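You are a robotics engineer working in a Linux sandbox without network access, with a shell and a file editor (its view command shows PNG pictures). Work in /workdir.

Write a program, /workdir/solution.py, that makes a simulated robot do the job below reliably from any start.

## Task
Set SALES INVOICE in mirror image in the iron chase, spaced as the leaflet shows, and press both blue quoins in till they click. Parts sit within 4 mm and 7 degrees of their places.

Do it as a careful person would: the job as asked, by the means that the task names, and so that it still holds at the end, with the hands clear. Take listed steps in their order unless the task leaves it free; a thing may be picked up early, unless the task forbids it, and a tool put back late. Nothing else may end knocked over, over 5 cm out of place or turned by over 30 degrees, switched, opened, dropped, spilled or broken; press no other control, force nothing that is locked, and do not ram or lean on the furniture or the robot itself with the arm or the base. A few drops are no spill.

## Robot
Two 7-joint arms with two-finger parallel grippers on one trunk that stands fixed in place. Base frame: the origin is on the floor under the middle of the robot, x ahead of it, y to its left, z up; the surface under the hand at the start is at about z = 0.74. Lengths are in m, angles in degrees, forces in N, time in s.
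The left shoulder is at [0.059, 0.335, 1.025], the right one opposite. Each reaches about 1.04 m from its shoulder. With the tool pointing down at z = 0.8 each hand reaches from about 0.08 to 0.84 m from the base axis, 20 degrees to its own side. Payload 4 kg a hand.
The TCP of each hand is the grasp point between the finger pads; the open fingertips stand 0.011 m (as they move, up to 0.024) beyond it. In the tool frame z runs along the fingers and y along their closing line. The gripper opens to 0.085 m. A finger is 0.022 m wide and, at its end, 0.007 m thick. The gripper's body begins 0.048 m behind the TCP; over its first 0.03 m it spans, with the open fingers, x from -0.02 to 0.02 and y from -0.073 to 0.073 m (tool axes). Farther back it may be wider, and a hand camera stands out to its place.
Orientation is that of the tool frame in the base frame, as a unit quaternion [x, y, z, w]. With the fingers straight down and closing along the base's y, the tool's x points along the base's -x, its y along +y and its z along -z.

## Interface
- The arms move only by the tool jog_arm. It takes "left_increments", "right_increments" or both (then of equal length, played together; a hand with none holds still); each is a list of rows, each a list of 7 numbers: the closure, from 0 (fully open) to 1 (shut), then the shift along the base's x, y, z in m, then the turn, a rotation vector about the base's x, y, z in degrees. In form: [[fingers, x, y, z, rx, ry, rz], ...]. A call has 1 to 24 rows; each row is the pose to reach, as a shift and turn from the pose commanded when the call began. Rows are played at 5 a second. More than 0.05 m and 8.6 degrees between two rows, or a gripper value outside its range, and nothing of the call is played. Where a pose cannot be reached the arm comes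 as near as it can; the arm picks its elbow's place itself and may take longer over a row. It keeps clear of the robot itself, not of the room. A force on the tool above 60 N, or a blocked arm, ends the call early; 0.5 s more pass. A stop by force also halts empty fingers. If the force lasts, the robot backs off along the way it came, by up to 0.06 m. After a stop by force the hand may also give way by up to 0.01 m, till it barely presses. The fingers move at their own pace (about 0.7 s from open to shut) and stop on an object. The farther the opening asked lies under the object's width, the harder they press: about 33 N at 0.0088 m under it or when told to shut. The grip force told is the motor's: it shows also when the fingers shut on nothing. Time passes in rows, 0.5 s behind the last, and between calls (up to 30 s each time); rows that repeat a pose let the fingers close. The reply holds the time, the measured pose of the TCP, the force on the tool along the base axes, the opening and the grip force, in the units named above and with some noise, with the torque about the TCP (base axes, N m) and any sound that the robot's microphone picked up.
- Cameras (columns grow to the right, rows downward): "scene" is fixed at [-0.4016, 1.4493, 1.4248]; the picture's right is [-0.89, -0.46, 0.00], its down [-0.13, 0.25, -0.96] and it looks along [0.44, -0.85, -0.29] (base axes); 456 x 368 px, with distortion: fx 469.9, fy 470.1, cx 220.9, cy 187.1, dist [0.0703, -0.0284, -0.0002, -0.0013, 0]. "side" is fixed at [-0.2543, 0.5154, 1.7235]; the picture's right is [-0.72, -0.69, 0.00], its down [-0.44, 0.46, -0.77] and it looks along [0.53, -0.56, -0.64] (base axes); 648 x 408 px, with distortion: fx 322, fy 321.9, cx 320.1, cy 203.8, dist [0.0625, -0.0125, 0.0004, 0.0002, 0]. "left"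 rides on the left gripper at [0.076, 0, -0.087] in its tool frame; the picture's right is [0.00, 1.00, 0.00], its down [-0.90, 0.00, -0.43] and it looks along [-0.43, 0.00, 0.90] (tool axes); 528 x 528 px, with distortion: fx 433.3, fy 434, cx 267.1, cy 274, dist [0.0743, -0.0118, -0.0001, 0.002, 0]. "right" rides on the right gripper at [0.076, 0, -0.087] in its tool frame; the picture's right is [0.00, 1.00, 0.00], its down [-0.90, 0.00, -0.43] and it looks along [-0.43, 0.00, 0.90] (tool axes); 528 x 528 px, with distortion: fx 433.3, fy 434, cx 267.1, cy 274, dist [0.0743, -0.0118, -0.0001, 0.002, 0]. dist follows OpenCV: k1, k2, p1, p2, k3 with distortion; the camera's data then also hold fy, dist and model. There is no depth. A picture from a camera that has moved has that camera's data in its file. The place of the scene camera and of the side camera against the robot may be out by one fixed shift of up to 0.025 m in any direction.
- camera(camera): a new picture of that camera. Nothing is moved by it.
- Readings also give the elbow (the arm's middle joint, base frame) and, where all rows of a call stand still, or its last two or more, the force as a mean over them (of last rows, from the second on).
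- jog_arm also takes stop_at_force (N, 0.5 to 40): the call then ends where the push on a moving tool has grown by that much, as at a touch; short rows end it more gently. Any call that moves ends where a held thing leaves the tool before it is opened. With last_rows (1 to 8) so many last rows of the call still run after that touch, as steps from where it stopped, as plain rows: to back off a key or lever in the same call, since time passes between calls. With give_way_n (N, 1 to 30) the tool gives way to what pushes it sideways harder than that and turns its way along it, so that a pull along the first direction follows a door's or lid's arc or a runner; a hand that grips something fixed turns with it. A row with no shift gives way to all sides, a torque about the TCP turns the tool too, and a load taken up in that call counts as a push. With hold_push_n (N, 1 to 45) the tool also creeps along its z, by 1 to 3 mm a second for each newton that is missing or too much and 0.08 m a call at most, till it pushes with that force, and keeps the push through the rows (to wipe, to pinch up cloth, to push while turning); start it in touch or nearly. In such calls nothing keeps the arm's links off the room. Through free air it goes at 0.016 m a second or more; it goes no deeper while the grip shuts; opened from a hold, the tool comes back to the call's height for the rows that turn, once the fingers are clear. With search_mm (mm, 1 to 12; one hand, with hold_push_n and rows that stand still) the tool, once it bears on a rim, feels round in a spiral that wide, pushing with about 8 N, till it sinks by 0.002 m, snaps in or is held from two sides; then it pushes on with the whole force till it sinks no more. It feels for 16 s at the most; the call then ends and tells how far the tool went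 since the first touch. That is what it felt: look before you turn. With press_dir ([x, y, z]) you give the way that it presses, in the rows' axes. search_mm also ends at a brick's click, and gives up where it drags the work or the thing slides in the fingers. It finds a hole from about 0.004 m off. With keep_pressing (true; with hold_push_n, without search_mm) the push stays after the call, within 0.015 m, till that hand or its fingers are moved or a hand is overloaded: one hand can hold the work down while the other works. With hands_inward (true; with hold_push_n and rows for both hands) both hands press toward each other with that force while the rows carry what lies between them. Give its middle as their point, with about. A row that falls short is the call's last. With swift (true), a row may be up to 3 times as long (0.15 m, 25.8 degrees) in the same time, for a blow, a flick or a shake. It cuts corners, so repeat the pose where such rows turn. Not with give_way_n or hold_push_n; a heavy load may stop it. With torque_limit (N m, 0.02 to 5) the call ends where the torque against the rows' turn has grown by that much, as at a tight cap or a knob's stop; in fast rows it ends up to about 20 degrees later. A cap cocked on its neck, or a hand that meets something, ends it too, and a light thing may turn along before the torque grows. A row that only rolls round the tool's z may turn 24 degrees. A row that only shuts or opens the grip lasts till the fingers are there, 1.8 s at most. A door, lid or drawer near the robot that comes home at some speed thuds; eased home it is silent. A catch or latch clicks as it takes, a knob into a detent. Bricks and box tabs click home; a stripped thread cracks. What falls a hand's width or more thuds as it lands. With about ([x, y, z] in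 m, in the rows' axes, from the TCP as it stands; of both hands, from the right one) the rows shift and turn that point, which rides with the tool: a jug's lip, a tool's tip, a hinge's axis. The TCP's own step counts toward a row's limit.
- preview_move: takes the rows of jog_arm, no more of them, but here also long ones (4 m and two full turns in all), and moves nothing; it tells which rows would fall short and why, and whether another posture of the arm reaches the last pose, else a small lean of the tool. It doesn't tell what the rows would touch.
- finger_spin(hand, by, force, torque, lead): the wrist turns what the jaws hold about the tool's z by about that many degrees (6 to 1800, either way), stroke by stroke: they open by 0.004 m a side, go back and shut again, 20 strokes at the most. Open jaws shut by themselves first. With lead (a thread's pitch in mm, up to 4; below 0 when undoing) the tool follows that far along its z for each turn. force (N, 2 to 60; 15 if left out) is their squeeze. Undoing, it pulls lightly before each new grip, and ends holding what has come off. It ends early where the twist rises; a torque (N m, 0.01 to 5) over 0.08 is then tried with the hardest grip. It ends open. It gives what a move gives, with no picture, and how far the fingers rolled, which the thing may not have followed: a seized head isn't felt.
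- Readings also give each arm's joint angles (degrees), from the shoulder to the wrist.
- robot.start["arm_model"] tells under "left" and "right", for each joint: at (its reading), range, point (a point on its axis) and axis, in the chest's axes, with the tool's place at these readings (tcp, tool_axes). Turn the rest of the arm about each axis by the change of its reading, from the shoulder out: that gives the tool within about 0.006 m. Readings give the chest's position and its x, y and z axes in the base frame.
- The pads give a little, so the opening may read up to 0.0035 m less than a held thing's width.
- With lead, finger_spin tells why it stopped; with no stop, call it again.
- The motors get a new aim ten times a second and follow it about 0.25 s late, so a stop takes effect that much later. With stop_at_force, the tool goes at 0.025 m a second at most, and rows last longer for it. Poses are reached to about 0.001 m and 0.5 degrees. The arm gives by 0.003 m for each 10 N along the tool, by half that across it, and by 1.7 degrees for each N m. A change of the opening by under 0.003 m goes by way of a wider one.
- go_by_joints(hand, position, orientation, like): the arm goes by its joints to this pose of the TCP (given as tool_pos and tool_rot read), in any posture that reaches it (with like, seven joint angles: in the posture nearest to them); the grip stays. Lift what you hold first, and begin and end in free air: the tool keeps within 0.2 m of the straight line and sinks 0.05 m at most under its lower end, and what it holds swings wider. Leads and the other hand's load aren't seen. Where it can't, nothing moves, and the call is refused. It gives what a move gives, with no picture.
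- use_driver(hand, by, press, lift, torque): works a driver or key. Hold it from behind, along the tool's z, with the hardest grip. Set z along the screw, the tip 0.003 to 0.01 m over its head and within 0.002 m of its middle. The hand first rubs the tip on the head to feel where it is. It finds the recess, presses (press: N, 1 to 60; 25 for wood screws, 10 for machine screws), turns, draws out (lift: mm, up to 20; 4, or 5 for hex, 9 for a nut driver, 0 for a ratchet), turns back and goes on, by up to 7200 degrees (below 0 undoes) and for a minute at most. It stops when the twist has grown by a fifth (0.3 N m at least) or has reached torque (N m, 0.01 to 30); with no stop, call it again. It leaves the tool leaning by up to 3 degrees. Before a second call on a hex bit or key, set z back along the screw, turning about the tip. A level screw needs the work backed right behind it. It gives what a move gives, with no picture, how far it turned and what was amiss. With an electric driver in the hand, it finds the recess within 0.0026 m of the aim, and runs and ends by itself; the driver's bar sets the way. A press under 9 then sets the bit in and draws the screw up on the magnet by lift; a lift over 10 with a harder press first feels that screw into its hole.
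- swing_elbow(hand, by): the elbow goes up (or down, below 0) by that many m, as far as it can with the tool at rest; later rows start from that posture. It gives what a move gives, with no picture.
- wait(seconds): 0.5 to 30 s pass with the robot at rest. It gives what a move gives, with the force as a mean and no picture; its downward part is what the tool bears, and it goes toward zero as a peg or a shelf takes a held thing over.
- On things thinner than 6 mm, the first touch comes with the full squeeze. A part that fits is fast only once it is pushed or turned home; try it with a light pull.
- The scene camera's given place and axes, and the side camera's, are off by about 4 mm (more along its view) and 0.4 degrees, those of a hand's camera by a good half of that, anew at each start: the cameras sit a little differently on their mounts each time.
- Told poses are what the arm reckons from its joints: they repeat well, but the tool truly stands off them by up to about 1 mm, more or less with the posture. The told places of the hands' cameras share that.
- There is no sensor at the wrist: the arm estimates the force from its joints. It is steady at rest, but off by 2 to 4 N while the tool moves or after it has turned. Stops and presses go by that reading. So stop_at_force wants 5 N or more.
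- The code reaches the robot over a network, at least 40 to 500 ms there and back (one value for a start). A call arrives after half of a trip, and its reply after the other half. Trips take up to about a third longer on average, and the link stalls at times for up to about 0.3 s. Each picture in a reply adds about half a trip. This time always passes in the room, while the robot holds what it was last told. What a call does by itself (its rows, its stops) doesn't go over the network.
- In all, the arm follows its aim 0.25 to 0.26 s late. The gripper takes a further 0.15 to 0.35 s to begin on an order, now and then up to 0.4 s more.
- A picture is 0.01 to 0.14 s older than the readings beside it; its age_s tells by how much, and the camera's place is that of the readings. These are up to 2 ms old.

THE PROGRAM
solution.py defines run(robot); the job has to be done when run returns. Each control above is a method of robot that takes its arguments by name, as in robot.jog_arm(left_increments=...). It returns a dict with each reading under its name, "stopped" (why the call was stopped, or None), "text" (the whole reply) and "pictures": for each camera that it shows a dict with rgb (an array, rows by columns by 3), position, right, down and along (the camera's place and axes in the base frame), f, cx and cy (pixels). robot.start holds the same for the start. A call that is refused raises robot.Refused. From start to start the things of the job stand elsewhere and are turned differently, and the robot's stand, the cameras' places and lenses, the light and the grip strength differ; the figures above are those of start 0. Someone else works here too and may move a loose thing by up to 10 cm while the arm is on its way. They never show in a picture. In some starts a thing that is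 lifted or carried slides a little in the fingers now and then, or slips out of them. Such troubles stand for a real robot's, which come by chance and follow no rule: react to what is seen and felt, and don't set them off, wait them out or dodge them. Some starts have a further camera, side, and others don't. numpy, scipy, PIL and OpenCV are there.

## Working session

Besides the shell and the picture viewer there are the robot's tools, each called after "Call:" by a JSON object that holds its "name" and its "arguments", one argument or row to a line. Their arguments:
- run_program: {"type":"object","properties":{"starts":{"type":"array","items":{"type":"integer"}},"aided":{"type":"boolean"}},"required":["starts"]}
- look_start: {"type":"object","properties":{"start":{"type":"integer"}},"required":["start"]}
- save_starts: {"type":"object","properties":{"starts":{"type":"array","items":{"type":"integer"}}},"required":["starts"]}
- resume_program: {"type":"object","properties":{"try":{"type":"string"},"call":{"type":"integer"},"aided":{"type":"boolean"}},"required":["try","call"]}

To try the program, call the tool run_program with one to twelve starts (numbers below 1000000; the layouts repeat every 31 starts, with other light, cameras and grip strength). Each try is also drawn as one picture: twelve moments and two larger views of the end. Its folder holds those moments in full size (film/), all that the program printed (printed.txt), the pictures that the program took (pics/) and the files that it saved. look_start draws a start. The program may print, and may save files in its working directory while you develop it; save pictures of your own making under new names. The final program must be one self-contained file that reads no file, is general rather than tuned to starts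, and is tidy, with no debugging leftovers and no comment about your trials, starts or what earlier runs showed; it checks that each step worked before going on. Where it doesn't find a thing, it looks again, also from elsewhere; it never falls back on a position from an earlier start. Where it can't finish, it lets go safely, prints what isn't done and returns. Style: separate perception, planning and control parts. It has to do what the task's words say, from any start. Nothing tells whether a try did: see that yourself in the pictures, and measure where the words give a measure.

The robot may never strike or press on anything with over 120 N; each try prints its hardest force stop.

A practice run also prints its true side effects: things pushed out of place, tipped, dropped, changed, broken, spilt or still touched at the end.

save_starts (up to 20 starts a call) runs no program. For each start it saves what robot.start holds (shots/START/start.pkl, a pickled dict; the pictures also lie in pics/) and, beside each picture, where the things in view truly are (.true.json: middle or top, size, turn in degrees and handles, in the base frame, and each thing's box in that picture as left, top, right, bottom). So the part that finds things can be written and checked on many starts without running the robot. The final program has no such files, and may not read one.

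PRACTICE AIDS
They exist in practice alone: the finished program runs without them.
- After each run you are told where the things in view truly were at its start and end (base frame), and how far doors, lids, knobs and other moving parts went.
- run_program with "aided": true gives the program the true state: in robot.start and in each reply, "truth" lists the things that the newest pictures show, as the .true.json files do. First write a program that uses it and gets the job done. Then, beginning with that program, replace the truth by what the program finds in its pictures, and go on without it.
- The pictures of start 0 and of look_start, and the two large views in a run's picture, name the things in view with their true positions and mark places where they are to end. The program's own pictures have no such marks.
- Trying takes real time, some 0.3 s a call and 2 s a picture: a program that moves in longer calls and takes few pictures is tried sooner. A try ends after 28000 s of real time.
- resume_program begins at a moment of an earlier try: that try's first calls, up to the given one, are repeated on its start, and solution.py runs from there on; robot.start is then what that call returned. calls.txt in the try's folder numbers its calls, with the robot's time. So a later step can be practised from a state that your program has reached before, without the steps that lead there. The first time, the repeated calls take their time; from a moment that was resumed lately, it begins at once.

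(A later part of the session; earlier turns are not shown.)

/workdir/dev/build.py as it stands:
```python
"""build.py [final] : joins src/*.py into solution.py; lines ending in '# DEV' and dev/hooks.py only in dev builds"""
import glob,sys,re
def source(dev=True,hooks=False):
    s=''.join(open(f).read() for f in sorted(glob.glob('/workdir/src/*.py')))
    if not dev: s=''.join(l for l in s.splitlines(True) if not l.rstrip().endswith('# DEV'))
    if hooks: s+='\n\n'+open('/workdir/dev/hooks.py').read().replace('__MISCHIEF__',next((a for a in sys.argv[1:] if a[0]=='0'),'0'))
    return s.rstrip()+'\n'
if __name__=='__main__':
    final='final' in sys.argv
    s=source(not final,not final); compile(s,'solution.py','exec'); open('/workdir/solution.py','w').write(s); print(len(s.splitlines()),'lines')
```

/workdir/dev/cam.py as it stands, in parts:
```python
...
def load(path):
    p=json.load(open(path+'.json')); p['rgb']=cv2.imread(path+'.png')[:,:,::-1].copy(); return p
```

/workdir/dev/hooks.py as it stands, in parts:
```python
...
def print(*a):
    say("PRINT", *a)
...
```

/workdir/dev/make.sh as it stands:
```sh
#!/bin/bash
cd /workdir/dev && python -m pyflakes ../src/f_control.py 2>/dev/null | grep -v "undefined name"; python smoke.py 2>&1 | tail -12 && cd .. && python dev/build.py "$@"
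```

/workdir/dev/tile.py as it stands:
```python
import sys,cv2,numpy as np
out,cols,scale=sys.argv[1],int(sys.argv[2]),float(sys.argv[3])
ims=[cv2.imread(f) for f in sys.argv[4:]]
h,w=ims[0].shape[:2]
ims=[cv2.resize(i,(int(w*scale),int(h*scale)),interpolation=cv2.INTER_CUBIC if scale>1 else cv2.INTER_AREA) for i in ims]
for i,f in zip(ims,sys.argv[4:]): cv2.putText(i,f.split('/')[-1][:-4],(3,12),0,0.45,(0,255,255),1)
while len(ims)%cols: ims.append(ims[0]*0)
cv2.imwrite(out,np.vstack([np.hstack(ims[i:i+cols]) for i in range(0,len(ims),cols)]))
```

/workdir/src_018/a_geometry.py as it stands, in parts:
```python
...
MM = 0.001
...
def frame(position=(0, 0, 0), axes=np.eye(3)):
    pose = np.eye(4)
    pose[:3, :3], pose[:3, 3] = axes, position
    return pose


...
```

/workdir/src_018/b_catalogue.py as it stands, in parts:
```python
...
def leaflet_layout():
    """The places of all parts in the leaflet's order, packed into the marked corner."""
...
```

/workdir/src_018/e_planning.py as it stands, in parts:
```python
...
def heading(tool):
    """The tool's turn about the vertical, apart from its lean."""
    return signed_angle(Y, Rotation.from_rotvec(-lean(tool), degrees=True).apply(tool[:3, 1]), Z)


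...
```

View /workdir/view/a.png

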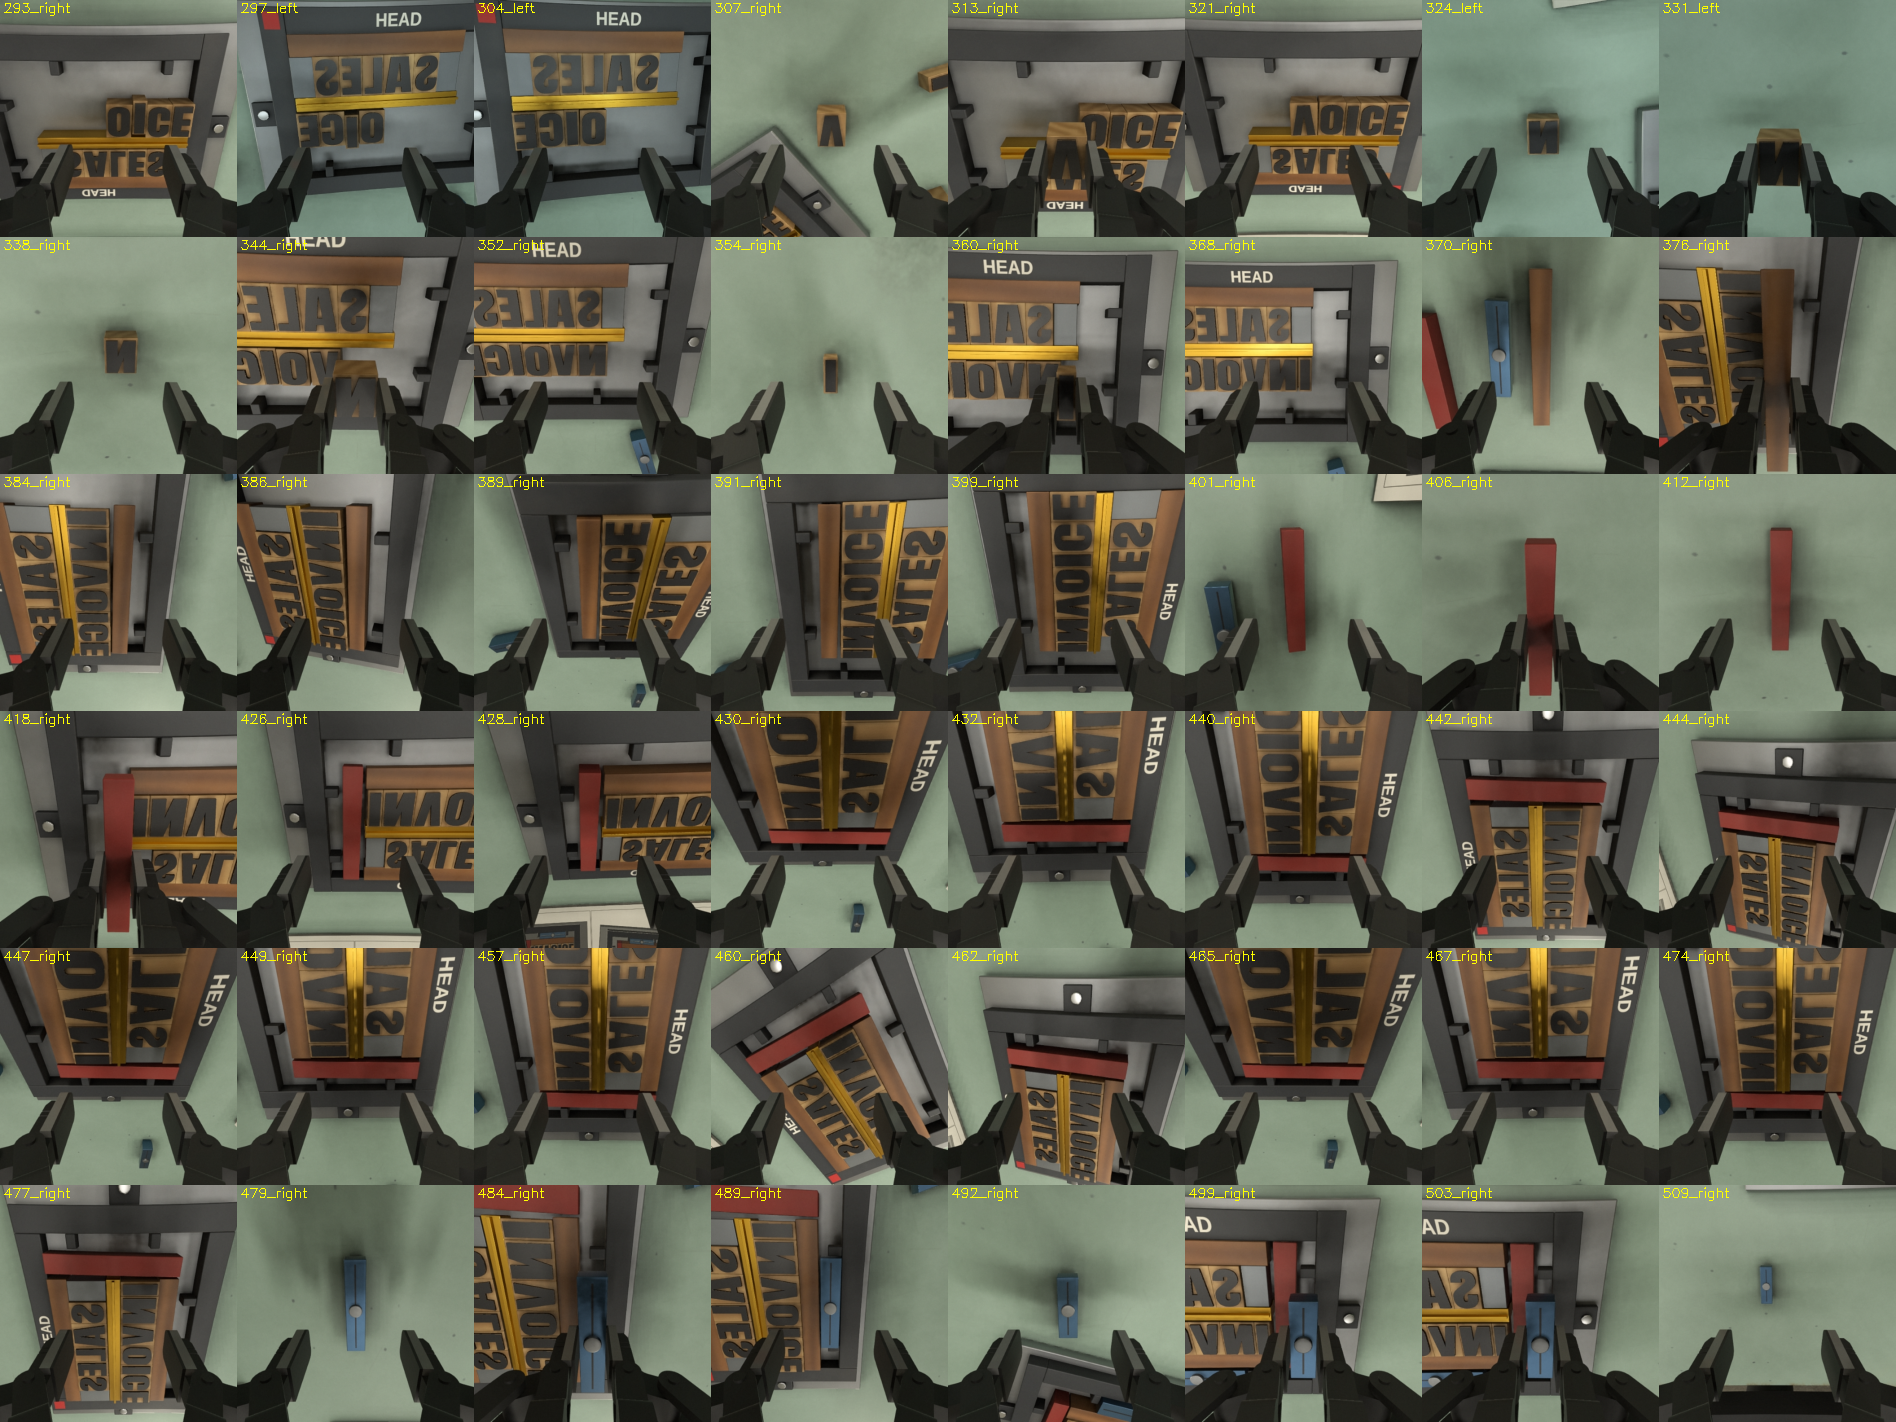

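```bash
cd /workdir; dev/make.sh; for r in runs/016_* runs/017_*; do echo -n "$r drags: "; grep -c " drag " $r/log.txt; done; grep -h -A12 "^== 17" runs/017_start4[12]/log.txt | cut -c1-200
```

```text
smoke ok
1910 lines
runs/016_start10 drags: 5
runs/016_start15 drags: 2
runs/016_start19 drags: 2
runs/016_start34 drags: 0
runs/016_start35 drags: 4
runs/016_start45 drags: 4
runs/016_start47 drags: 5
runs/016_start49 drags: 2
runs/017_start15 drags: 7
runs/017_start38 drags: 5
runs/017_start39 drags: 6
runs/017_start41 drags: 6
runs/017_start42 drags: 6
runs/017_start44 drags: 11
runs/017_start47 drags: 4
runs/017_start48 drags: 1
== 17 red side stick right final=True at [ 664.4 -355.   749.3] yaw 14.2 head -76 lean [ 0. -0.  0.] w 16.7 cost 0.0 call 387 t 725.8
   down 388 True [ 0.6  0.  -0.1] [-10  57 -15  68  14  57  98]
   grip d 0.1
   held 392 [ 0.5  0.1 -0.9  0.8] 1.0
   chase 392 [ 0.3  1.2 -0.6 -0.3] 0.91 150.0
   aside [ 4. -4.  0.] height 14.2 1
   down 393 True [-0.3  0.4  0.6] [ 22  56  11  63 -10  63 -11]
   pressed [0.5 1.  0.6] eased [ 0.2 -0.5  0.3]
   chase 400 [-0.3  0.8  0.4 -0.1] 0.9 218.0
   meas 400 15 tter I [ 0.8 -1. ] 0.5 0.69 0.87
   meas 400 16  stick [ 0.1 -4.6] 0.3 0.67 1.0
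   meas 400 17  stick [ 1.6 -2.7] 0.2 0.63 1.0
== 18 long quoin right final=True at [ 749.5 -344.9  751.2] yaw 71.5 head 162 lean [ 0. -0.  0.] w 18.0 cost 0.0 call 402 t 749.4
--
== 17 red side stick right final=True at [ 790.9 -362.9  749.3] yaw 127.8 head -142 lean [ 3. -4.  0.] w 16.7 cost 0.4 call 391 t 806.4
   down 392 True [ 1.  -0.   0.1] [-6 75 -9 25  5 77 41]
   grip d 0.0
   ! 395 jog_arm stopped in row 20 (right hand): the held thing left the tool; the commanded pose is now the measured one
PRINT Setback: the red side stick slipped out of the fingers
   chase 398 [ 0.2 -0.6  1.1  0. ] 0.85 255.0
   search 398 red side stick 1 [662.1 -52.7 775.6] [1.0, 0.0, 0.0] 1.87
   chase 400 [-0.2 -0.9 -0.4 -0.1] 0.79 146.0
   search 400 red side stick 2 [663.4 -51.5 769.2] [0.99, 0.15, 0.0] 1.69
   chase 403 [ 2.   2.  -0.5 -0.2] 0.82 336.0
   search 403 red side stick 3 [662.9 -51.7 769.6] [0.0, -0.14, 0.99] 1.75
   chase 406 [-0.4  0.   0.2  0.1] 0.57 177.0
   search 406 red side stick 4 [662.9 -52.  769.9] [0.0, -0.15, 0.99] 1.7
== 17 red side stick left final=False at [662.9 -52.  769.9] yaw 91.2 head -179 lean [ 0. -9.  0.] w 16.7 cost 0.7 call 407 t 869.1
   down 408 True [-0.7 -0.3 -0.7] [ 28  68 -20  40  26  69 -45]
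   grip d 0.0
   held 413 [ 0.5 -0.  -0.4 -0.3] 1.0
   down 414 True [0.1 0.2 0.7] [ 10  62 -58  91  58  62  97]
   chase 419 [ 0.4 -0.7 -0.  -0. ] 0.93 168.0
   meas 419 0  stick [0.5 0.9] 0.2 0 None
   meas 419 1 spacer [-0.2 -0.2] 0.4 0 None
   meas 419 2 tter S [ 1.4 -2.8] 0.3 0 None
   meas 419 3 tter E [0.4 0.1] 0.5 0.79 0.79
   meas 419 4 tter L [ 0.4 -0.1] 1.0 0.74 0.79
   meas 419 5 tter A [ 0.8 -0. ] 0.7 0.85 0.85
   meas 419 6 tter S [ 2.8 -0.2] 0.4 0.81 0.81
--
== 17 red side stick left final=True at [460.4   0.2 749.3] yaw 89.7 head 0 lean [ 0. -0.  0.] w 16.7 cost 0.0 call 423 t 899.9
   down 424 True [-1.   0.  -0.1] [  9  62 -57  89  57  62  98]
   grip d 0.0
   held 428 [ 0.2 -0.  -1.1  0.8] 1.0
   chase 428 [-0.   1.3 -0.6 -0. ] 0.85 119.0
   aside [ 4. -4.  0.] height 14.2 1
   down 429 True [-0.4 -0.1 -0.3] [ 28  72 -23  28  22  82 -39]
   pressed [-0.1  0.9  0.1] eased [ 0.1  0.  -0.3]
   chase 436 [-0.7  0.5  0.4  0.1] 0.88 222.0
   meas 436 6 tter S [ 2.6 -0.5] 0.2 0.89 0.89
   meas 436 7 spacer [ 2.7 -1. ] 0.3 0.86 1.0
   meas 436 8 s rule [ 0.3 -0.2] 0.3 0.66 1.0
   meas 436 16  stick [ 1.4 -2.4] 0.2 0.63 1.0
```

Call:
{"name": "run_program", "arguments": {
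  "starts": [21,22],
  "aided": true
}}

```text
start 21: the program ran to its end; ended at 851 s after 441 calls; force stops 0; side effects: none; picture: runs/019_start21/film.png
truly, at the start (base frame, m): letter s block middle [0.474, 0.105, 0.752], turned -161.0 degrees; letter a block middle [0.666, 0.162, 0.752], turned 48.0 degrees; letter l block middle [0.481, 0.367, 0.752], turned -142.0 degrees; letter e block middle [0.667, 0.393, 0.752], turned 70.0 degrees; letter s block middle [0.569, 0.164, 0.752], turned 71.0 degrees; letter i block middle [0.657, 0.219, 0.752], turned -86.0 degrees; letter n block middle [0.462, 0.003, 0.752], turned -60.0 degrees; letter v block middle [0.815, 0.268, 0.752], turned 41.0 degrees; letter o block middle [0.826, 0.356, 0.752], turned 158.0 degrees; letter i block middle [0.761, 0.163, 0.752], turned -137.0 degrees; letter c block middle [0.763, 0.24, 0.752], turned 5.0 degrees; letter e block middle [0.511, -0.076, 0.752], turned 6.0 degrees; lead spacer middle [0.602, -0.199, 0.749], turned 72.0 degrees; lead spacer middle [0.53, -0.212, 0.749], turned -129.0 degrees; long spacing stick middle [0.58, -0.323, 0.749], turned -72.0 degrees; long spacing stick middle [0.694, -0.433, 0.749], turned 172.0 degrees
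truly, at the end (base frame, m): letter s block middle [0.682, -0.055, 0.764], turned -90.0 degrees; letter a block middle [0.682, -0.03, 0.764], turned -90.0 degrees; letter l block middle [0.682, -0.007, 0.764], turned -90.0 degrees; letter e block middle [0.635, 0.053, 0.764], turned -90.0 degrees; letter s block middle [0.682, 0.033, 0.764], turned -90.0 degrees; letter i block middle [0.635, 0.013, 0.764], turned 90.0 degrees; letter n block middle [0.635, -0.057, 0.764], turned -90.0 degrees; letter v block middle [0.635, -0.03, 0.764], turned -90.0 degrees; letter o block middle [0.635, -0.005, 0.764], turned 90.0 degrees; letter i block middle [0.635, -0.079, 0.764], turned -90.0 degrees; letter c block middle [0.635, 0.031, 0.764], turned -90.0 degrees; letter e block middle [0.682, 0.012, 0.764], turned -90.0 degrees; lead spacer middle [0.682, 0.053, 0.761], turned -90.0 degrees; lead spacer middle [0.682, -0.077, 0.761], turned 90.0 degrees; long spacing stick middle [0.707, -0.012, 0.761], turned 90.0 degrees; long spacing stick middle [0.609, -0.012, 0.761], turned 90.0 degrees
 
cpu 54 set 20 locked 2

start 22: the program ran to its end; ended at 974 s after 483 calls; force stops 0; side effects: none; picture: runs/019_start22/film.png
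truly, at the start (base frame, m): letter s block middle [0.493, 0.229, 0.752], turned -156.0 degrees; letter a block middle [0.542, 0.347, 0.752], turned -104.0 degrees; letter l block middle [0.571, 0.199, 0.752], turned -18.0 degrees; letter e block middle [0.64, 0.279, 0.752], turned 164.0 degrees; letter s block middle [0.426, 0.217, 0.752], turned -33.0 degrees; letter i block middle [0.726, 0.277, 0.752], turned 47.0 degrees; letter n block middle [0.783, 0.101, 0.752], turned 84.0 degrees; letter v block middle [0.631, 0.06, 0.752], turned -124.0 degrees; letter o block middle [0.536, 0.089, 0.752], turned 50.0 degrees; letter i block middle [0.645, 0.162, 0.752], turned 163.0 degrees; letter c block middle [0.849, 0.21, 0.752], turned 121.0 degrees; letter e block middle [0.716, 0.105, 0.752], turned -35.0 degrees; lead spacer middle [0.501, -0.118, 0.749], turned 18.0 degrees; lead spacer middle [0.652, -0.586, 0.749], turned 52.0 degrees; long spacing stick middle [0.588, -0.433, 0.749], turned -123.0 degrees; long spacing stick middle [0.721, -0.441, 0.749], turned -87.0 degrees
truly, at the end (base frame, m): letter s block middle [0.732, -0.157, 0.764], turned -90.0 degrees; letter a block middle [0.732, -0.13, 0.764], turned -90.0 degrees; letter l block middle [0.732, -0.107, 0.764], turned -90.0 degrees; letter e block middle [0.685, -0.047, 0.764], turned -90.0 degrees; letter s block middle [0.732, -0.067, 0.764], turned -90.0 degrees; letter i block middle [0.685, -0.087, 0.764], turned 90.0 degrees; letter n block middle [0.684, -0.157, 0.764], turned -90.0 degrees; letter v block middle [0.684, -0.13, 0.764], turned -90.0 degrees; letter o block middle [0.684, -0.105, 0.764], turned -90.0 degrees; letter i block middle [0.684, -0.178, 0.764], turned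 90.0 degrees; letter c block middle [0.685, -0.069, 0.764], turned -90.0 degrees; letter e block middle [0.732, -0.088, 0.764], turned -90.0 degrees; lead spacer middle [0.732, -0.047, 0.761], turned 90.0 degrees; lead spacer middle [0.732, -0.177, 0.761], turned -90.0 degrees; long spacing stick middle [0.757, -0.112, 0.761], turned 90.0 degrees; long spacing stick middle [0.658, -0.112, 0.761], turned -90.0 degrees
Setback: the lead spacer was not between the fingers
Setback: the letter N slipped out of the fingers
Setback: the red side stick slipped out of the fingers 
cpu 117 set 20 locked 2
```

```bash
cd /workdir; for s in 21 22; do echo "#### $s"; sed -n '/^== 16/,/^== 19/p' runs/019_start$s/log.txt | grep -v "None$\|chase\|search" | grep -v "meas [0-9]* \([0-9]\|1[0-5]\) " | cut -c1-170; done; cat dev/calls.py
```

```text
#### 21
== 16 long spacing stick right final=True at [ 692.9 -432.2  749.3] yaw 82.1 head 172 lean [ 0. -0.  0.] w 16.7 cost 0.0 call 311 t 581.7
   down 312 True [-0.2 -0.5 -0.3] [ -5  60  11  58 -11  62   7]
   grip d 0.0
   held 316 [-0.1 -0.  -2.3  0.2] 0.94
   aside [ 4. -5.  0.] height 15.5 1
   down 317 True [-0.1 -0.2  0.3] [  43   59   31   62  -29   66 -104]
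   pressed [ 1.  -0.1 -0.7] eased [-0.2 -0.  -0. ]
   meas 324 16  stick [ 0.9 -0.3] 0.2 0.77 1.0
== 17 red side stick right final=True at [ 454.9 -342.3  749.3] yaw 24.6 head 115 lean [ 0. -0.  0.] w 16.7 cost 0.0 call 326 t 607.2
   down 327 True [ 0.1 -0.2  0.1] [ 12  38  20 116 -25  30 -40]
   grip d 0.0
   held 332 [ 0.1 -0.  -1.5  0.7] 1.0
   aside [ 5. -4.  0.] height 14.8 1
   down 333 True [-0.2  0.2 -0.7] [  8  62 -35  59  34  68 140]
   pressed [-0.2  1.  -1.3] eased [ 0.3 -0.3 -0.1]
   meas 340 17  stick [ 4.1 -1.7] 0.1 0.92 1.0
   ! 349 jog_arm stopped in row 7 (right hand): the force on the tool changed by as much as was asked; the commanded pose now lies on the row's line, as far along as the 
   drag 350 [3.7 0.4 0.5] by [3.7 6.1 0. ] [-5.5, -5.5, 5.8] lean [-0.  0.  0.]
   meas 357 17  stick [ 4.1 -1.8] 0.1 0.9 1.0
   drag 367 [2.7 0.5 0.6] by [3.8 6.1 0. ] [-6.5, -6.3, 5.3] lean [-0.  0.  0.]
   meas 371 17  stick [ 3.4 -1.1] 3.2 0.47 1.0
   meas 374 17  stick [ 4.1 -1.6] 0.2 0.91 1.0
   ! 383 jog_arm stopped in row 7 (right hand): the force on the tool changed by as much as was asked; the commanded pose now lies on the row's line, as far along as the 
   drag 384 [2.3 0.7 0.5] by [3.6 6.1 0. ] [-6.0, -10.0, 8.1] lean [-0.  0.  0.]
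   meas 391 17  stick [2.6 0. ] 0.2 0.9 1.0
== 18 long quoin right final=True at [ 472.6 -465.9  751.2] yaw 132.3 head -138 lean [ 0. -0.  0.] w 18.0 cost 0.0 call 393 t 750.7
   down 394 True [ 0.   0.3 -0.2] [-23  40  -6 108   8  33  54]
   grip d -0.0
   held 398 [-0.5  0.   0.6 -0.1] 0.91
   aside [0. 0. 0.] height 6.8 0
   down 399 True [-0.6 -0.8 -0.2] [  44   57   28   66  -26   63 -106]
   meas 403 17  stick [ 3.2 -0. ] 0.6 0.72 1.0
   meas 403 18  quoin [-0.8 -0.4] 0.1 0.98 0.98
== 19 short quoin right final=True at [ 836.5 -312.7  751.2] yaw 107.3 head -163 lean [  3. -10.   0.] w 18.0 cost 1.6 call 405 t 776.3
#### 22
== 16 long spacing stick right final=True at [ 719.5 -440.6  749.3] yaw 2.3 head 92 lean [ 0. -0.  0.] w 16.7 cost 2.0 call 371 t 725.9
   down 372 True [ 0.  -0.  -0.1] [  0  66  29  48 -28  71 -65]
   grip d -0.1
   held 376 [ 0.2  0.1  1.7 -0. ] 0.8
   aside [ 4. -6.  0.] height 11.5 1
   down 377 True [-0.1 -0.2  0.4] [ 33  59  31  61 -28  66 -94]
   pressed [2.  0.  0.1] eased [-0.7 -0.2  0.1]
   meas 384 16  stick [ 2.  -2.3] 0.4 0.86 1.0
== 17 red side stick right final=False at [ 819.1 -417.4  749.3] yaw 1.5 head 92 lean [  0. -10.   0.] w 16.7 cost 5.9 call 386 t 750.3
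   down 387 True [ 0.3  0.4 -0.3] [ -1  74  28  31 -31  70 -72]
   grip d 1.1
   ! 390 jog_arm stopped in row 15 (right hand): the held thing left the tool; the commanded pose is now the measured one
PRINT Setback: the red side stick slipped out of the fingers
== 17 red side stick right final=True at [ 733.8 -317.5  749.3] yaw 65.9 head -24 lean [ 0. -0.  0.] w 16.7 cost 0.0 call 403 t 809.7
   down 404 True [-0.3 -1.  -0.8] [ -6  68 -22  45  22  71 146]
   grip d 0.3
   held 408 [ 0.1  0.3 -1.4  0.6] 0.86
   aside [ 6. -3.  0.] height 14.8 1
   down 409 True [ 0.  -0.9 -1. ] [14 61  7 51 -7 68 -8]
   pressed [ 0.   1.5 -0.1] eased [-0.3 -0.2 -0.1]
   meas 416 16  stick [ 1.2 -2.5] 0.0 0.87 1.0
   meas 416 17  stick [ 6.2 -1. ] 2.2 0.87 1.0
   drag 426 [3.3 3.5 1.3] by [3.  8.2 0. ] [-3.1, -4.3, 8.3] lean [-0. -0.  0.]
   meas 432 17  stick [ 3.  -0.2] 0.1 0.86 1.0
== 18 long quoin right final=True at [ 756.5 -447.4  751.2] yaw -0.6 head 89 lean [ 0. -0.  0.] w 18.0 cost 0.0 call 434 t 869.9
   down 435 True [ 0.4  0.5 -0.3] [ -5  72  19  31 -18  78 -76]
   grip d 0.1
   held 439 [-0.   0.1  0.7 -0.7] 0.81
   aside [0. 0. 0.] height 6.8 0
   down 440 True [-0.2  0.2  0.3] [  30   56   20   65  -18   62 -100]
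   meas 444 16  stick [ 0.1 -1.8] 0.3 0.46 1.0
   meas 444 17  stick [ 3.  -0.2] 0.3 0.8 1.0
   meas 444 18  quoin [0.1 0.3] 0.2 0.98 0.98
== 19 short quoin right final=True at [ 545.9 -220.5  751.2] yaw 107.4 head 17 lean [ 0. -0.  0.] w 18.0 cost 0.0 call 447 t 898.4
from lib import *
r=Run(sys.argv[1])
for i,(n,kw,rep) in list(enumerate(r.L['calls'],1))[int(sys.argv[2])-1:int(sys.argv[3])]:
    h=kw.get('hand') or kw.get('camera') or list(kw)[0].split('_')[0]
    if n=='camera': print(i,'cam',h); continue
    T=frame(rep[h+'_tool_pos'],Rotation.from_quat(rep[h+'_tool_rot']).as_matrix())
    print(i,n[:3],h[0],len(kw.get(h+'_increments',[])),(T[:3,3]/MM).round().astype(int),round(heading(T)),lean(T)[:2].round().astype(int),np.round(rep[h+'_joint angles']).astype(int),round(rep[h+'_opening']/MM),(rep['stopped'] or '')[:50])
```

```bash
cd /workdir/dev; cat > drags.py <<'EOF'
from lib import *
import glob,re
for d in sorted(sum((glob.glob('/workdir/runs/%s*'%p) for p in sys.argv[1:]),[])):
    try: L=pickle.load(open(d+'/log.pkl','rb'))
    except Exception: continue
    C=L['calls']
    ms=[(int(m[1]),int(m[2]),np.array(m[3].split(),float),float(m[4])) for l in L['text'] if (m:=re.match(r'\s+meas (\d+) (\d+) .*?\[(.*?)\] \S+ (\S+)',l))]
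    for i,(n,kw,rep) in enumerate(C):
        if 'hold_push_n' in kw:
            h=list(kw)[0].split('_')[0]
            by=np.array(kw[h+'_increments'][-1][1:3])/MM
            p0=np.array(C[i-1][2][h+'_tool_pos']); p1=np.array(rep[h+'_tool_pos'])
            T=frame(p1,Rotation.from_quat(rep[h+'_tool_rot']).as_matrix())
            S=leaflet_layout(); tip=T[:3,3]+0.024*T[:3,2]
            k=int(np.argmin([norm((L['chase']@s.pose)[:2,3]-tip[:2]) for s in S]))
            b=[m for m in ms if m[1]==k and m[0]<=i and m[3]>0.62][-1:]; a=[m for m in ms if m[1]==k and m[0]>i and m[3]>0.62][:1]
            print(d[-11:],i+1,h[0],'slot',k,'hd',round(heading(T)),'by',by.round(1),'went',((p1-p0)/MM).round(1),'F',np.round(rep[h+'_ft_force']).astype(int),b and b[0][2],'->',a and a[0][2])
EOF
python drags.py 016 017 019
```

```text
016_start10 189 r slot 7 hd -93 by [4.8 7.1] went [3.  2.2 0.1] F [-7 -7  7] [ 5.1 -2.9] -> [ 4.3 -1.1]
016_start10 198 r slot 7 hd -91 by [3.1 6.4] went [ 1.8  3.  -1.3] F [-4 -6  8] [ 4.3 -1.1] -> [ 5.5 -1.3]
016_start10 207 r slot 7 hd -90 by [3.3 7.5] went [2.4 3.2 0.2] F [-3 -7  9] [ 5.5 -1.3] -> [ 5.3 -1.4]
016_start10 312 l slot 11 hd 179 by [4.9 3.5] went [ 3.5  0.7 -0.2] F [-3 -1  5] [ 1.5 -2.9] -> [ 1.3 -0.5]
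016_start10 353 r slot 14 hd -90 by [4.7 3.8] went [4.5 2.4 0.1] F [-2 -2  7] [ 1.8 -2.8] -> [ 0.9 -0.6]
016_start15 51 r slot 0 hd -180 by [3.7 5.2] went [2.7 2.6 0.1] F [-6 -5  8] [ 3.2 -1.7] -> [ 0.7 -0.3]
016_start15 149 r slot 5 hd -86 by [6.1 2.1] went [ 4.9  1.9 -0.3] F [-4 -2  8] [ 0.1 -4.1] -> [ 0.6 -1.4]
016_start19 137 r slot 6 hd -90 by [5.1 4. ] went [ 6.1  2.8 -0.4] F [-3 -3  6] [ 2.  -3.1] -> [ 0.3 -0.8]
016_start19 287 l slot 15 hd -180 by [5.9 3.7] went [4.2 0.8 0.1] F [-3 -3  7] [ 1.7 -3.9] -> [1.4 0.6]
016_start35 138 l slot 6 hd -90 by [6.3 3.5] went [ 5.6  1.4 -0.2] F [-4 -1  6] [ 1.5 -4.3] -> [ 0.  -0.1]
016_start35 273 l slot 14 hd -91 by [4.6 3.9] went [ 3.7  0.6 -0.4] F [-4 -2  6] [ 1.9 -2.6] -> [ 0.6 -0.8]
016_start35 334 r slot 17 hd -89 by [2.8 8.1] went [2.6 3.2 0.3] F [-7 -7 10] [ 6.  -0.9] -> [ 4.7 -0. ]
016_start35 351 r slot 17 hd -180 by [2.  6.7] went [1.9 4.8 0.1] F [-4 -3  6] [ 4.7 -0. ] -> [ 1.6 -0.8]
016_start45 277 l slot 14 hd -88 by [4.1 4.6] went [2.5 1.  0. ] F [-3 -3  7] [ 2.6 -2. ] -> [ 0.7 -0.6]
016_start45 323 r slot 16 hd -1 by [7.9 2.8] went [3.5 1.4 0.2] F [-11  -6   9] [ 0.8 -5.9] -> [ 0.  -3.8]
016_start45 338 l slot 16 hd 0 by [5.8 2. ] went [ 3.1 -0.5 -0.9] F [-5  1  8] [ 0.  -3.8] -> [ 0.2 -4. ]
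016_start45 353 l slot 16 hd 0 by [6.  2.2] went [ 1.4 -0.2 -0.3] F [-8 -1  8] [ 0.2 -4. ] -> [ 0.5 -4.1]
016_start47 91 l slot 3 hd -179 by [5.1 3.3] went [4.3 0.7 0.1] F [-3 -1  7] [ 1.2 -3.1] -> [ 0.  -0.9]
016_start47 178 r slot 6 hd -93 by [6.2 3.5] went [5.9 2.  0.1] F [-2 -2  7] [ 1.5 -4.2] -> [ 0.8 -0.5]
016_start47 403 r slot 17 hd -91 by [3.9 6.8] went [ 2.4  2.  -0.3] F [-8 -7  8] [ 4.8 -1.9] -> [ 3.3 -0.2]
016_start47 420 r slot 17 hd -92 by [2.2 5.3] went [ 3.1  3.  -0.2] F [-1 -4  6] [ 3.3 -0.2] -> [ 3.3 -0.3]
016_start47 437 r slot 17 hd -92 by [2.2 5.3] went [2.5 3.1 0. ] F [-2 -4  8] [ 3.3 -0.3] -> [ 3.3 -0.3]
016_start49 141 l slot 6 hd -91 by [4.3 4.5] went [3.4 1.7 0.2] F [-2 -1  5] [ 2.5 -2.4] -> [ 0.7 -0.5]
016_start49 302 r slot 15 hd -90 by [5.2 2.8] went [ 4.8  2.4 -0.2] F [-3 -3  6] [ 0.8 -3.2] -> [-0.  -1.1]
017_start15 112 l slot 3 hd -92 by [5.8 5.6] went [ 4.   2.1 -0.3] F [-3 -2  6] [ 3.7 -3.8] -> [ 5.  -0.5]
017_start15 121 l slot 3 hd -90 by [2.5 7. ] went [ 2.3  3.4 -0.8] F [-3 -3  6] [ 5.  -0.5] -> [ 4.9 -0.7]
017_start15 130 l slot 3 hd -90 by [2.7 6.9] went [ 1.5  3.6 -0.3] F [-3 -1  6] [ 4.9 -0.7] -> [ 5.1 -0.4]
017_start15 183 r slot 5 hd -87 by [4.6 3.9] went [ 4.9  2.9 -0.3] F [-2 -2  8] [ 1.9 -2.6] -> [ 0.9 -2. ]
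017_start15 209 r slot 6 hd -83 by [5.4 5. ] went [ 5.1  3.5 -0.3] F [-2 -3  7] [ 3.  -3.4] -> [ 1.3 -2.2]
017_start15 253 r slot 8 hd 179 by [6.4 4.1] went [6.7 3.7 0. ] F [-6 -2  8] [ 2.1 -4.4] -> [-0.2 -1.1]
017_start15 441 r slot 17 hd -180 by [5.2 3.7] went [4.9 2.1 0.2] F [-3 -5  5] [ 1.7 -3.2] -> [ 0.8 -1. ]
017_start38 188 r slot 6 hd -88 by [5.1 5.3] went [ 4.8  3.8 -0.3] F [-3 -3  6] [ 3.3 -3.1] -> [ 0.4 -0.4]
017_start38 235 r slot 8 hd 0 by [2.4 5.3] went [2.7 3.5 0.2] F [-3 -4  7] [ 3.3 -0.4] -> [ 1.8 -0.5]
017_start38 319 l slot 11 hd 180 by [5.4 3.2] went [ 4.5  0.9 -0.3] F [-2 -1  6] [ 1.2 -3.4] -> [ 0.2 -0.5]
017_start38 374 r slot 14 hd -89 by [5.2 4.4] went [ 4.9  2.7 -0.1] F [-2 -1  8] [ 2.4 -3.2] -> [-0.  -0.2]
017_start38 463 r slot 17 hd -180 by [4.5 4.1] went [4.2 2.9 0. ] F [-4 -1  6] [ 2.1 -2.5] -> [ 0.3 -0.7]
017_start39 144 r slot 6 hd -90 by [3.7 4.8] went [3.9 3.1 0. ] F [-3 -5  8] [ 2.8 -1.7] -> [ 0.8 -0.5]
017_start39 246 r slot 11 hd -180 by [5.4 2.1] went [ 4.3  1.9 -0.1] F [-3 -2  7] [ 0.1 -3.3] -> [-0.1 -3.7]
017_start39 255 r slot 11 hd -179 by [5.7 1.8] went [ 4.8  1.6 -0.3] F [-4 -1  7] [-0.1 -3.7] -> [-0.1 -2.1]
017_start39 296 l slot 14 hd -89 by [5.1 4.5] went [ 3.4  1.3 -0.2] F [-4 -2  6] [ 2.6 -3. ] -> [ 1.  -0.4]
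017_start39 352 r slot 16 hd -90 by [4.8 3.9] went [4.1 2.9 0. ] F [-5 -3  8] [ 2.  -2.8] -> [ 0.7 -0.7]
017_start39 405 r slot 17 hd 180 by [3.9 4.9] went [ 3.8  3.4 -0.1] F [-4 -3  6] [ 2.9 -1.9] -> [ 0.6 -0.9]
017_start41 114 r slot 4 hd 180 by [6.  3.4] went [ 5.4  2.4 -0.1] F [-3 -2  8] [ 1.3 -4. ] -> [ 0.4 -1.1]
017_start41 155 r slot 6 hd -93 by [4.8 4.5] went [ 3.9  2.3 -0.2] F [-3 -4  8] [ 2.4 -2.8] -> [ 0.7 -1.2]
017_start41 322 r slot 15 hd 180 by [4.9 3.9] went [4.8 3.4 0.1] F [-1  2  7] [ 1.9 -2.9] -> [ 0.1 -1.1]
017_start41 351 r slot 16 hd 0 by [6.7 5.8] went [ 2.1  2.4 -0.1] F [-10  -8   9] [ 3.8 -4.7] -> [ 0.4 -3.9]
017_start41 366 r slot 16 hd 0 by [5.9 2.4] went [2.8 1.5 0. ] F [-9 -4  8] [ 0.4 -3.9] -> [ 0.2 -3.8]
017_start41 381 r slot 16 hd 0 by [5.8 2.2] went [ 3.   1.6 -0.2] F [-8 -5  9] [ 0.2 -3.8] -> [ 0.4 -3.8]
017_start42 164 r slot 7 hd 86 by [4.  6.3] went [ 3.8  3.8 -0.6] F [-5 -5  8] [ 4.3 -2. ] -> [ 4.6 -0.8]
017_start42 173 r slot 7 hd 90 by [2.8 6.6] went [ 3.4  4.2 -2.4] F [-5 -6  7] [ 4.6 -0.8] -> [ 3.8 -0.6]
017_start42 182 r slot 7 hd 90 by [2.6 5.8] went [ 2.4  3.5 -1.5] F [-4 -6  8] [ 3.8 -0.6] -> [ 4.  -0.3]
017_start42 249 r slot 6 hd -90 by [3.  5.4] went [ 3.8  3.7 -1.6] F [-5 -3  6] [ 3.4 -1. ] -> [ 3.  -0.4]
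017_start42 279 l slot 8 hd 0 by [-3.5  3.1] went [-2.1  1.7 -0.1] F [ 2 -3  4] [1.1 5.5] -> [-0. -2.]
017_start42 323 r slot 11 hd -179 by [5.2 1.6] went [ 3.8  2.2 -2.3] F [-4 -3  7] [-0.4 -3.2] -> [ 0.  -2.8]
017_start44 99 l slot 3 hd -89 by [2.9 5.7] went [ 2.2  2.2 -0.2] F [-4 -2  7] [ 3.7 -0.9] -> [ 2.1 -0.4]
017_start44 183 r slot 7 hd -83 by [ 3.6 10.4] went [4.2 5.4 0.2] F [-8 -7  8] [ 8.4 -1.6] -> [ 6.9 -0.9]
017_start44 192 r slot 7 hd -84 by [2.9 8.9] went [3.6 3.8 0.3] F [-5 -8  8] [ 6.9 -0.9] -> [ 6.4 -0.8]
017_start44 201 r slot 7 hd -85 by [2.8 8.4] went [ 2.8  3.1 -0.2] F [-2 -7  7] [ 6.4 -0.8] -> [ 6.6 -0.7]
017_start44 225 r slot 6 hd -90 by [2.3 8. ] went [ 3.4  5.4 -0.3] F [ 0 -3  8] [ 6.  -0.3] -> [ 3.7 -0.7]
017_start44 234 r slot 6 hd -90 by [2.7 5.7] went [ 2.1  3.8 -0.4] F [ 0 -4  7] [ 3.7 -0.7] -> [ 1.2 -0.7]
017_start44 406 r slot 15 hd 4 by [5. 5.] went [ 5.5  3.6 -0.2] F [-3 -5  8] [ 3. -3.] -> [ 1.1 -1.8]
017_start44 435 r slot 16 hd -90 by [4.  4.5] went [ 3.8  2.7 -0.1] F [-6 -5  9] [ 2.5 -2. ] -> [ 1.5 -1.2]
017_start44 466 r slot 17 hd -86 by [5.4 6.5] went [2.  0.3 0. ] F [-11 -10   9] [ 4.5 -3.4] -> [ 4.7 -1.5]
017_start44 481 r slot 17 hd -86 by [3.5 6.7] went [2.2 0.8 0.2] F [ -8 -10   8] [ 4.7 -1.5] -> [ 3.9 -0.2]
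017_start44 495 r slot 17 hd -177 by [2.2 5.9] went [ 2.4  4.7 -0.2] F [-1 -2  6] [ 3.9 -0.2] -> [ 0.9 -0.5]
017_start47 195 r slot 8 hd -93 by [6.4 3.2] went [ 6.4  2.7 -0.1] F [-3 -3  6] [ 1.1 -4.4] -> [ 0.9 -3.6]
017_start47 209 r slot 8 hd -92 by [5.6 2.9] went [ 5.2  1.8 -0.5] F [-4 -2  7] [ 0.9 -3.6] -> [ 0.8 -2.9]
017_start47 268 r slot 11 hd -90 by [5.1 3. ] went [ 4.3  2.1 -0.1] F [-4 -4  8] [ 0.9 -3.1] -> [ 0.4 -1. ]
017_start47 355 r slot 15 hd -92 by [5.8 2.3] went [ 4.7  1.7 -0.2] F [-4 -1  7] [ 0.3 -3.8] -> [ 0.  -0.4]
017_start48 191 r slot 6 hd -89 by [5.3 3.5] went [4.7 3.5 0.1] F [-1 -1  5] [ 1.5 -3.3] -> [ 0.2 -2.1]
019_start21 160 r slot 7 hd -90 by [3.6 4.8] went [2.2 1.6 0.1] F [-11  -8  10] [ 2.8 -1.6] -> [ 3.9 -1.4]
019_start21 169 r slot 7 hd -90 by [3.4 5.9] went [1.8 2.5 0.1] F [-8 -8  7] [ 3.9 -1.4] -> [ 3.7 -1.3]
019_start21 178 r slot 7 hd -89 by [3.4 5.7] went [ 3.5  3.3 -0.3] F [-4 -4  7] [ 3.7 -1.3] -> [ 4.2 -1.2]
019_start21 350 r slot 17 hd -90 by [3.7 6.1] went [ 3.2  0.3 -1.9] F [-6 -6  6] [ 4.1 -1.7] -> [ 4.1 -1.8]
019_start21 367 r slot 17 hd -90 by [3.8 6.1] went [1.9 0.4 0.1] F [-6 -6  5] [ 4.1 -1.8] -> [ 4.1 -1.6]
019_start21 384 r slot 17 hd -91 by [3.6 6.1] went [ 2.   1.1 -0.1] F [ -6 -10   8] [ 4.1 -1.6] -> [2.6 0. ]
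019_start22 141 r slot 5 hd -90 by [6.7 3.3] went [ 7.   2.3 -0.2] F [-4 -3  8] [ 1.3 -4.7] -> [ 0.5 -0.5]
019_start22 180 r slot 7 hd -87 by [3.4 9.5] went [3.6 5.1 0.1] F [-3 -4  7] [ 7.5 -1.5] -> [ 4.9 -0.5]
019_start22 191 r slot 7 hd -89 by [2.4 6.9] went [ 2.8  3.5 -0.1] F [-4 -5  6] [ 4.9 -0.5] -> [ 4.8 -0.8]
019_start22 200 r slot 7 hd -89 by [2.8 6.8] went [1.9 2.2 0.1] F [-7 -7  9] [ 4.8 -0.8] -> [ 5.1 -0.2]
019_start22 226 r slot 6 hd -90 by [2.3 6.7] went [2.9 4.6 0. ] F [-2 -4  6] [ 4.7 -0.3] -> [ 2.7 -0.7]
019_start22 426 r slot 17 hd -88 by [3.  8.2] went [2.8 3.9 0.2] F [-3 -4  8] [ 6.2 -1. ] -> [ 3.  -0.2]
```

```bash
cd /workdir; python dev/tile.py view/a.png 8 0.45 $(ls runs/018_start23/pics/*.png | tail -84 | head -56)
```

```text
(no output)
```

View /workdir/view/a.png

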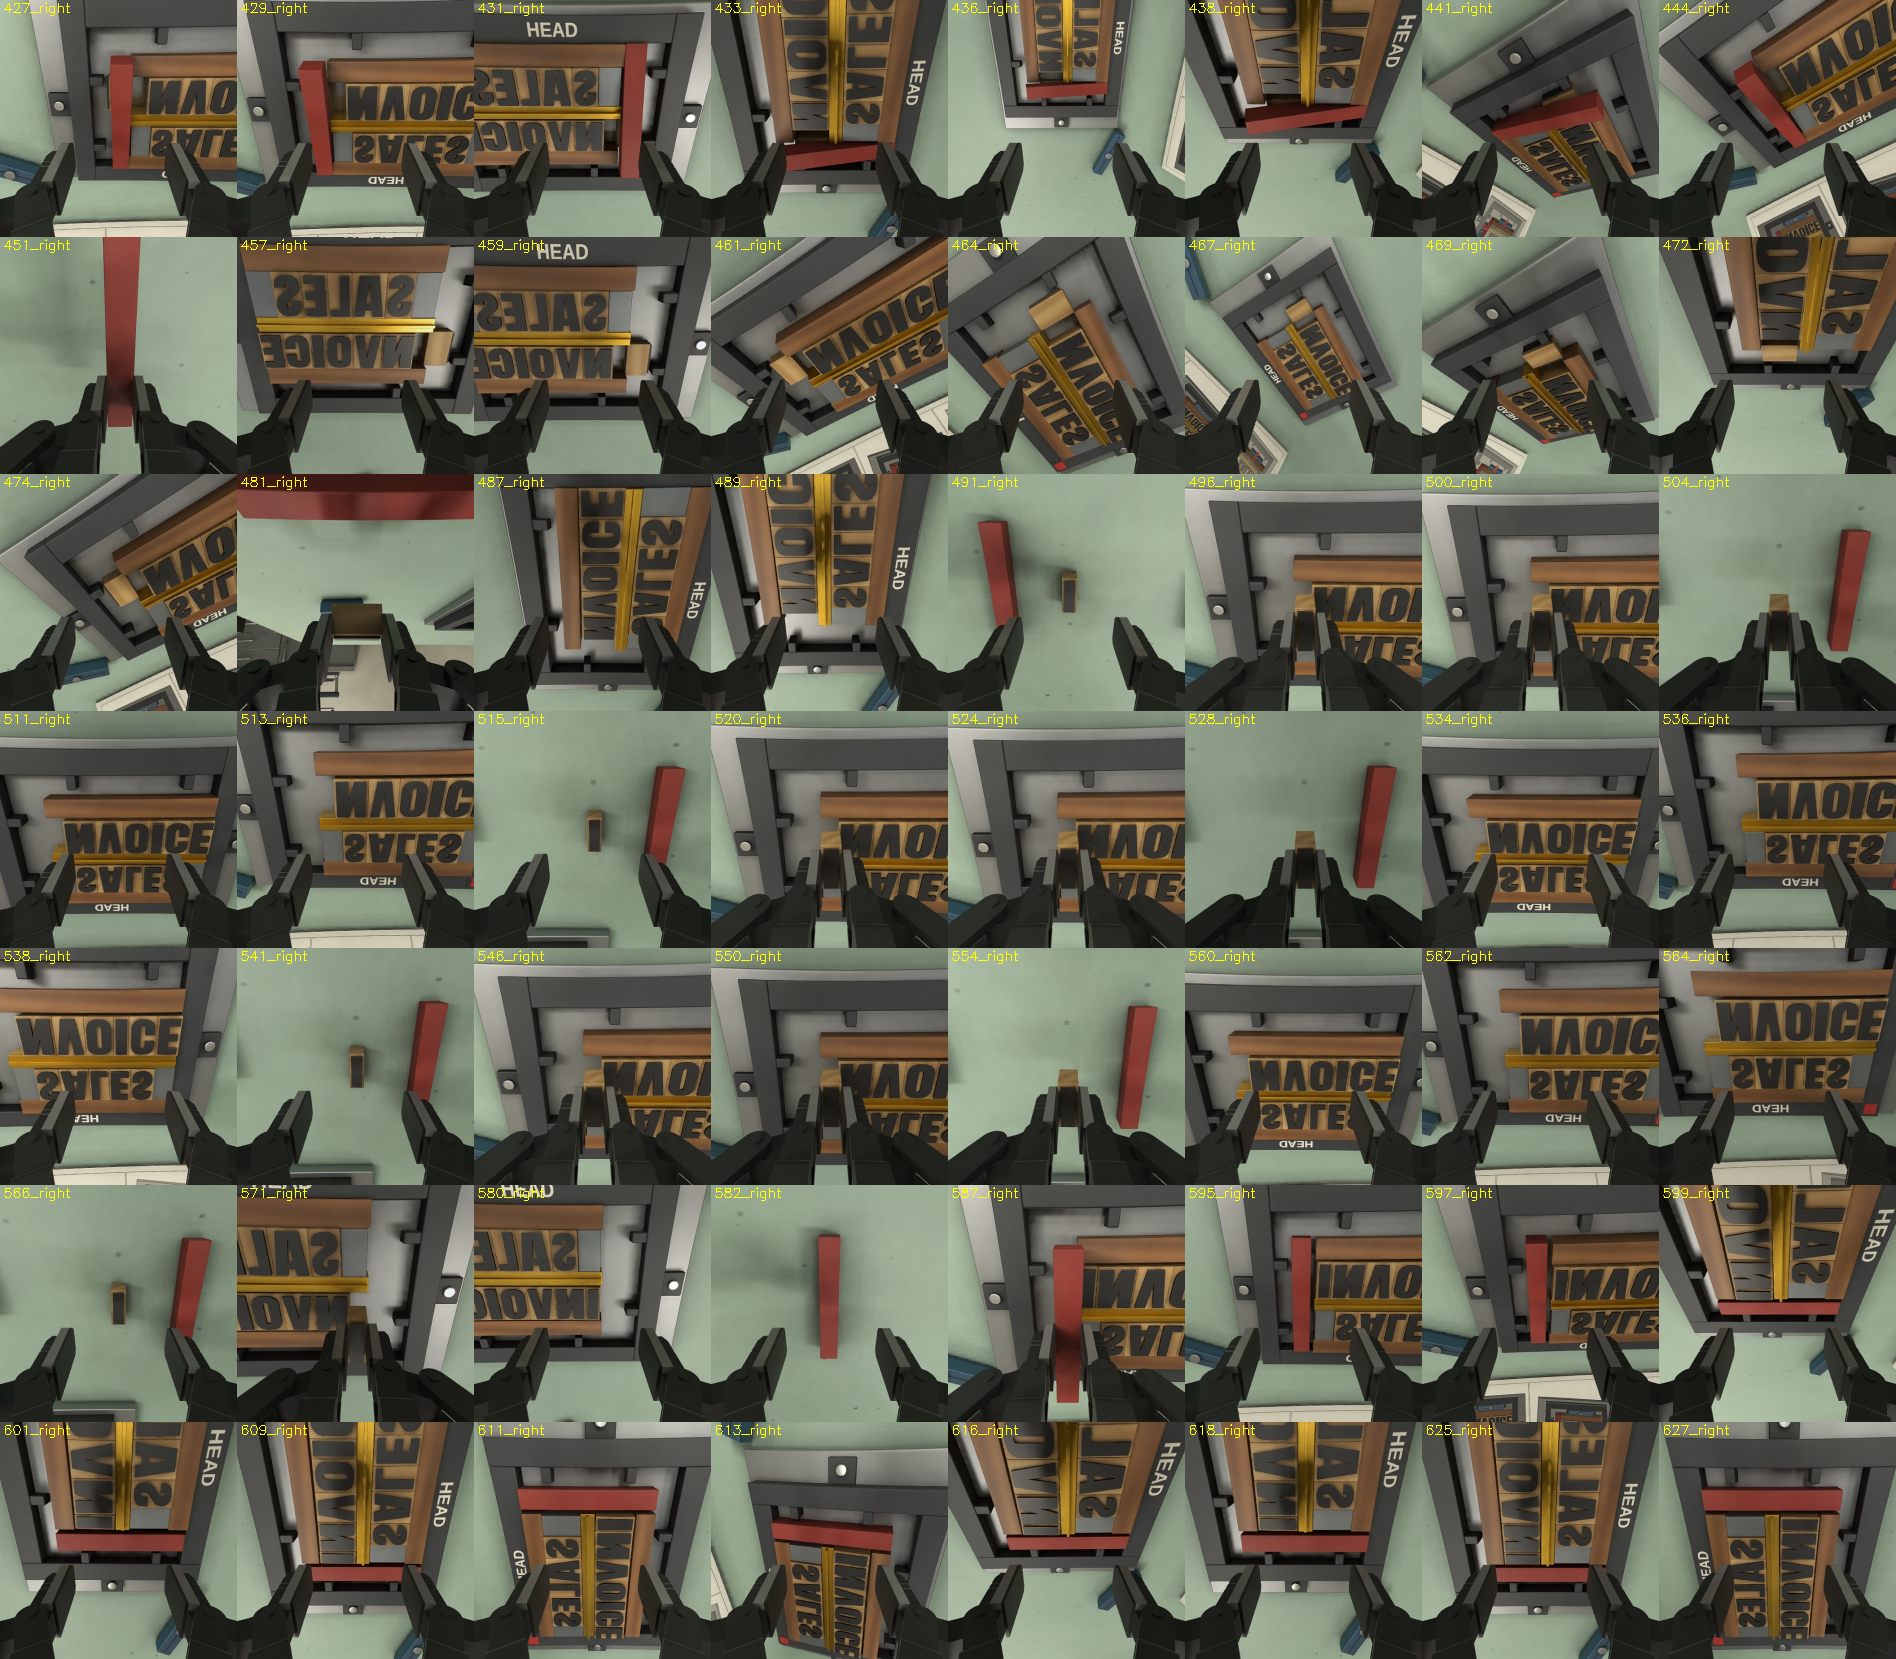

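```bash
cd /workdir; python dev/tile.py view/a.png 4 0.8 $(ls runs/018_start23/pics/*.png | tail -95 | head -12)
```

```text
(no output)
```

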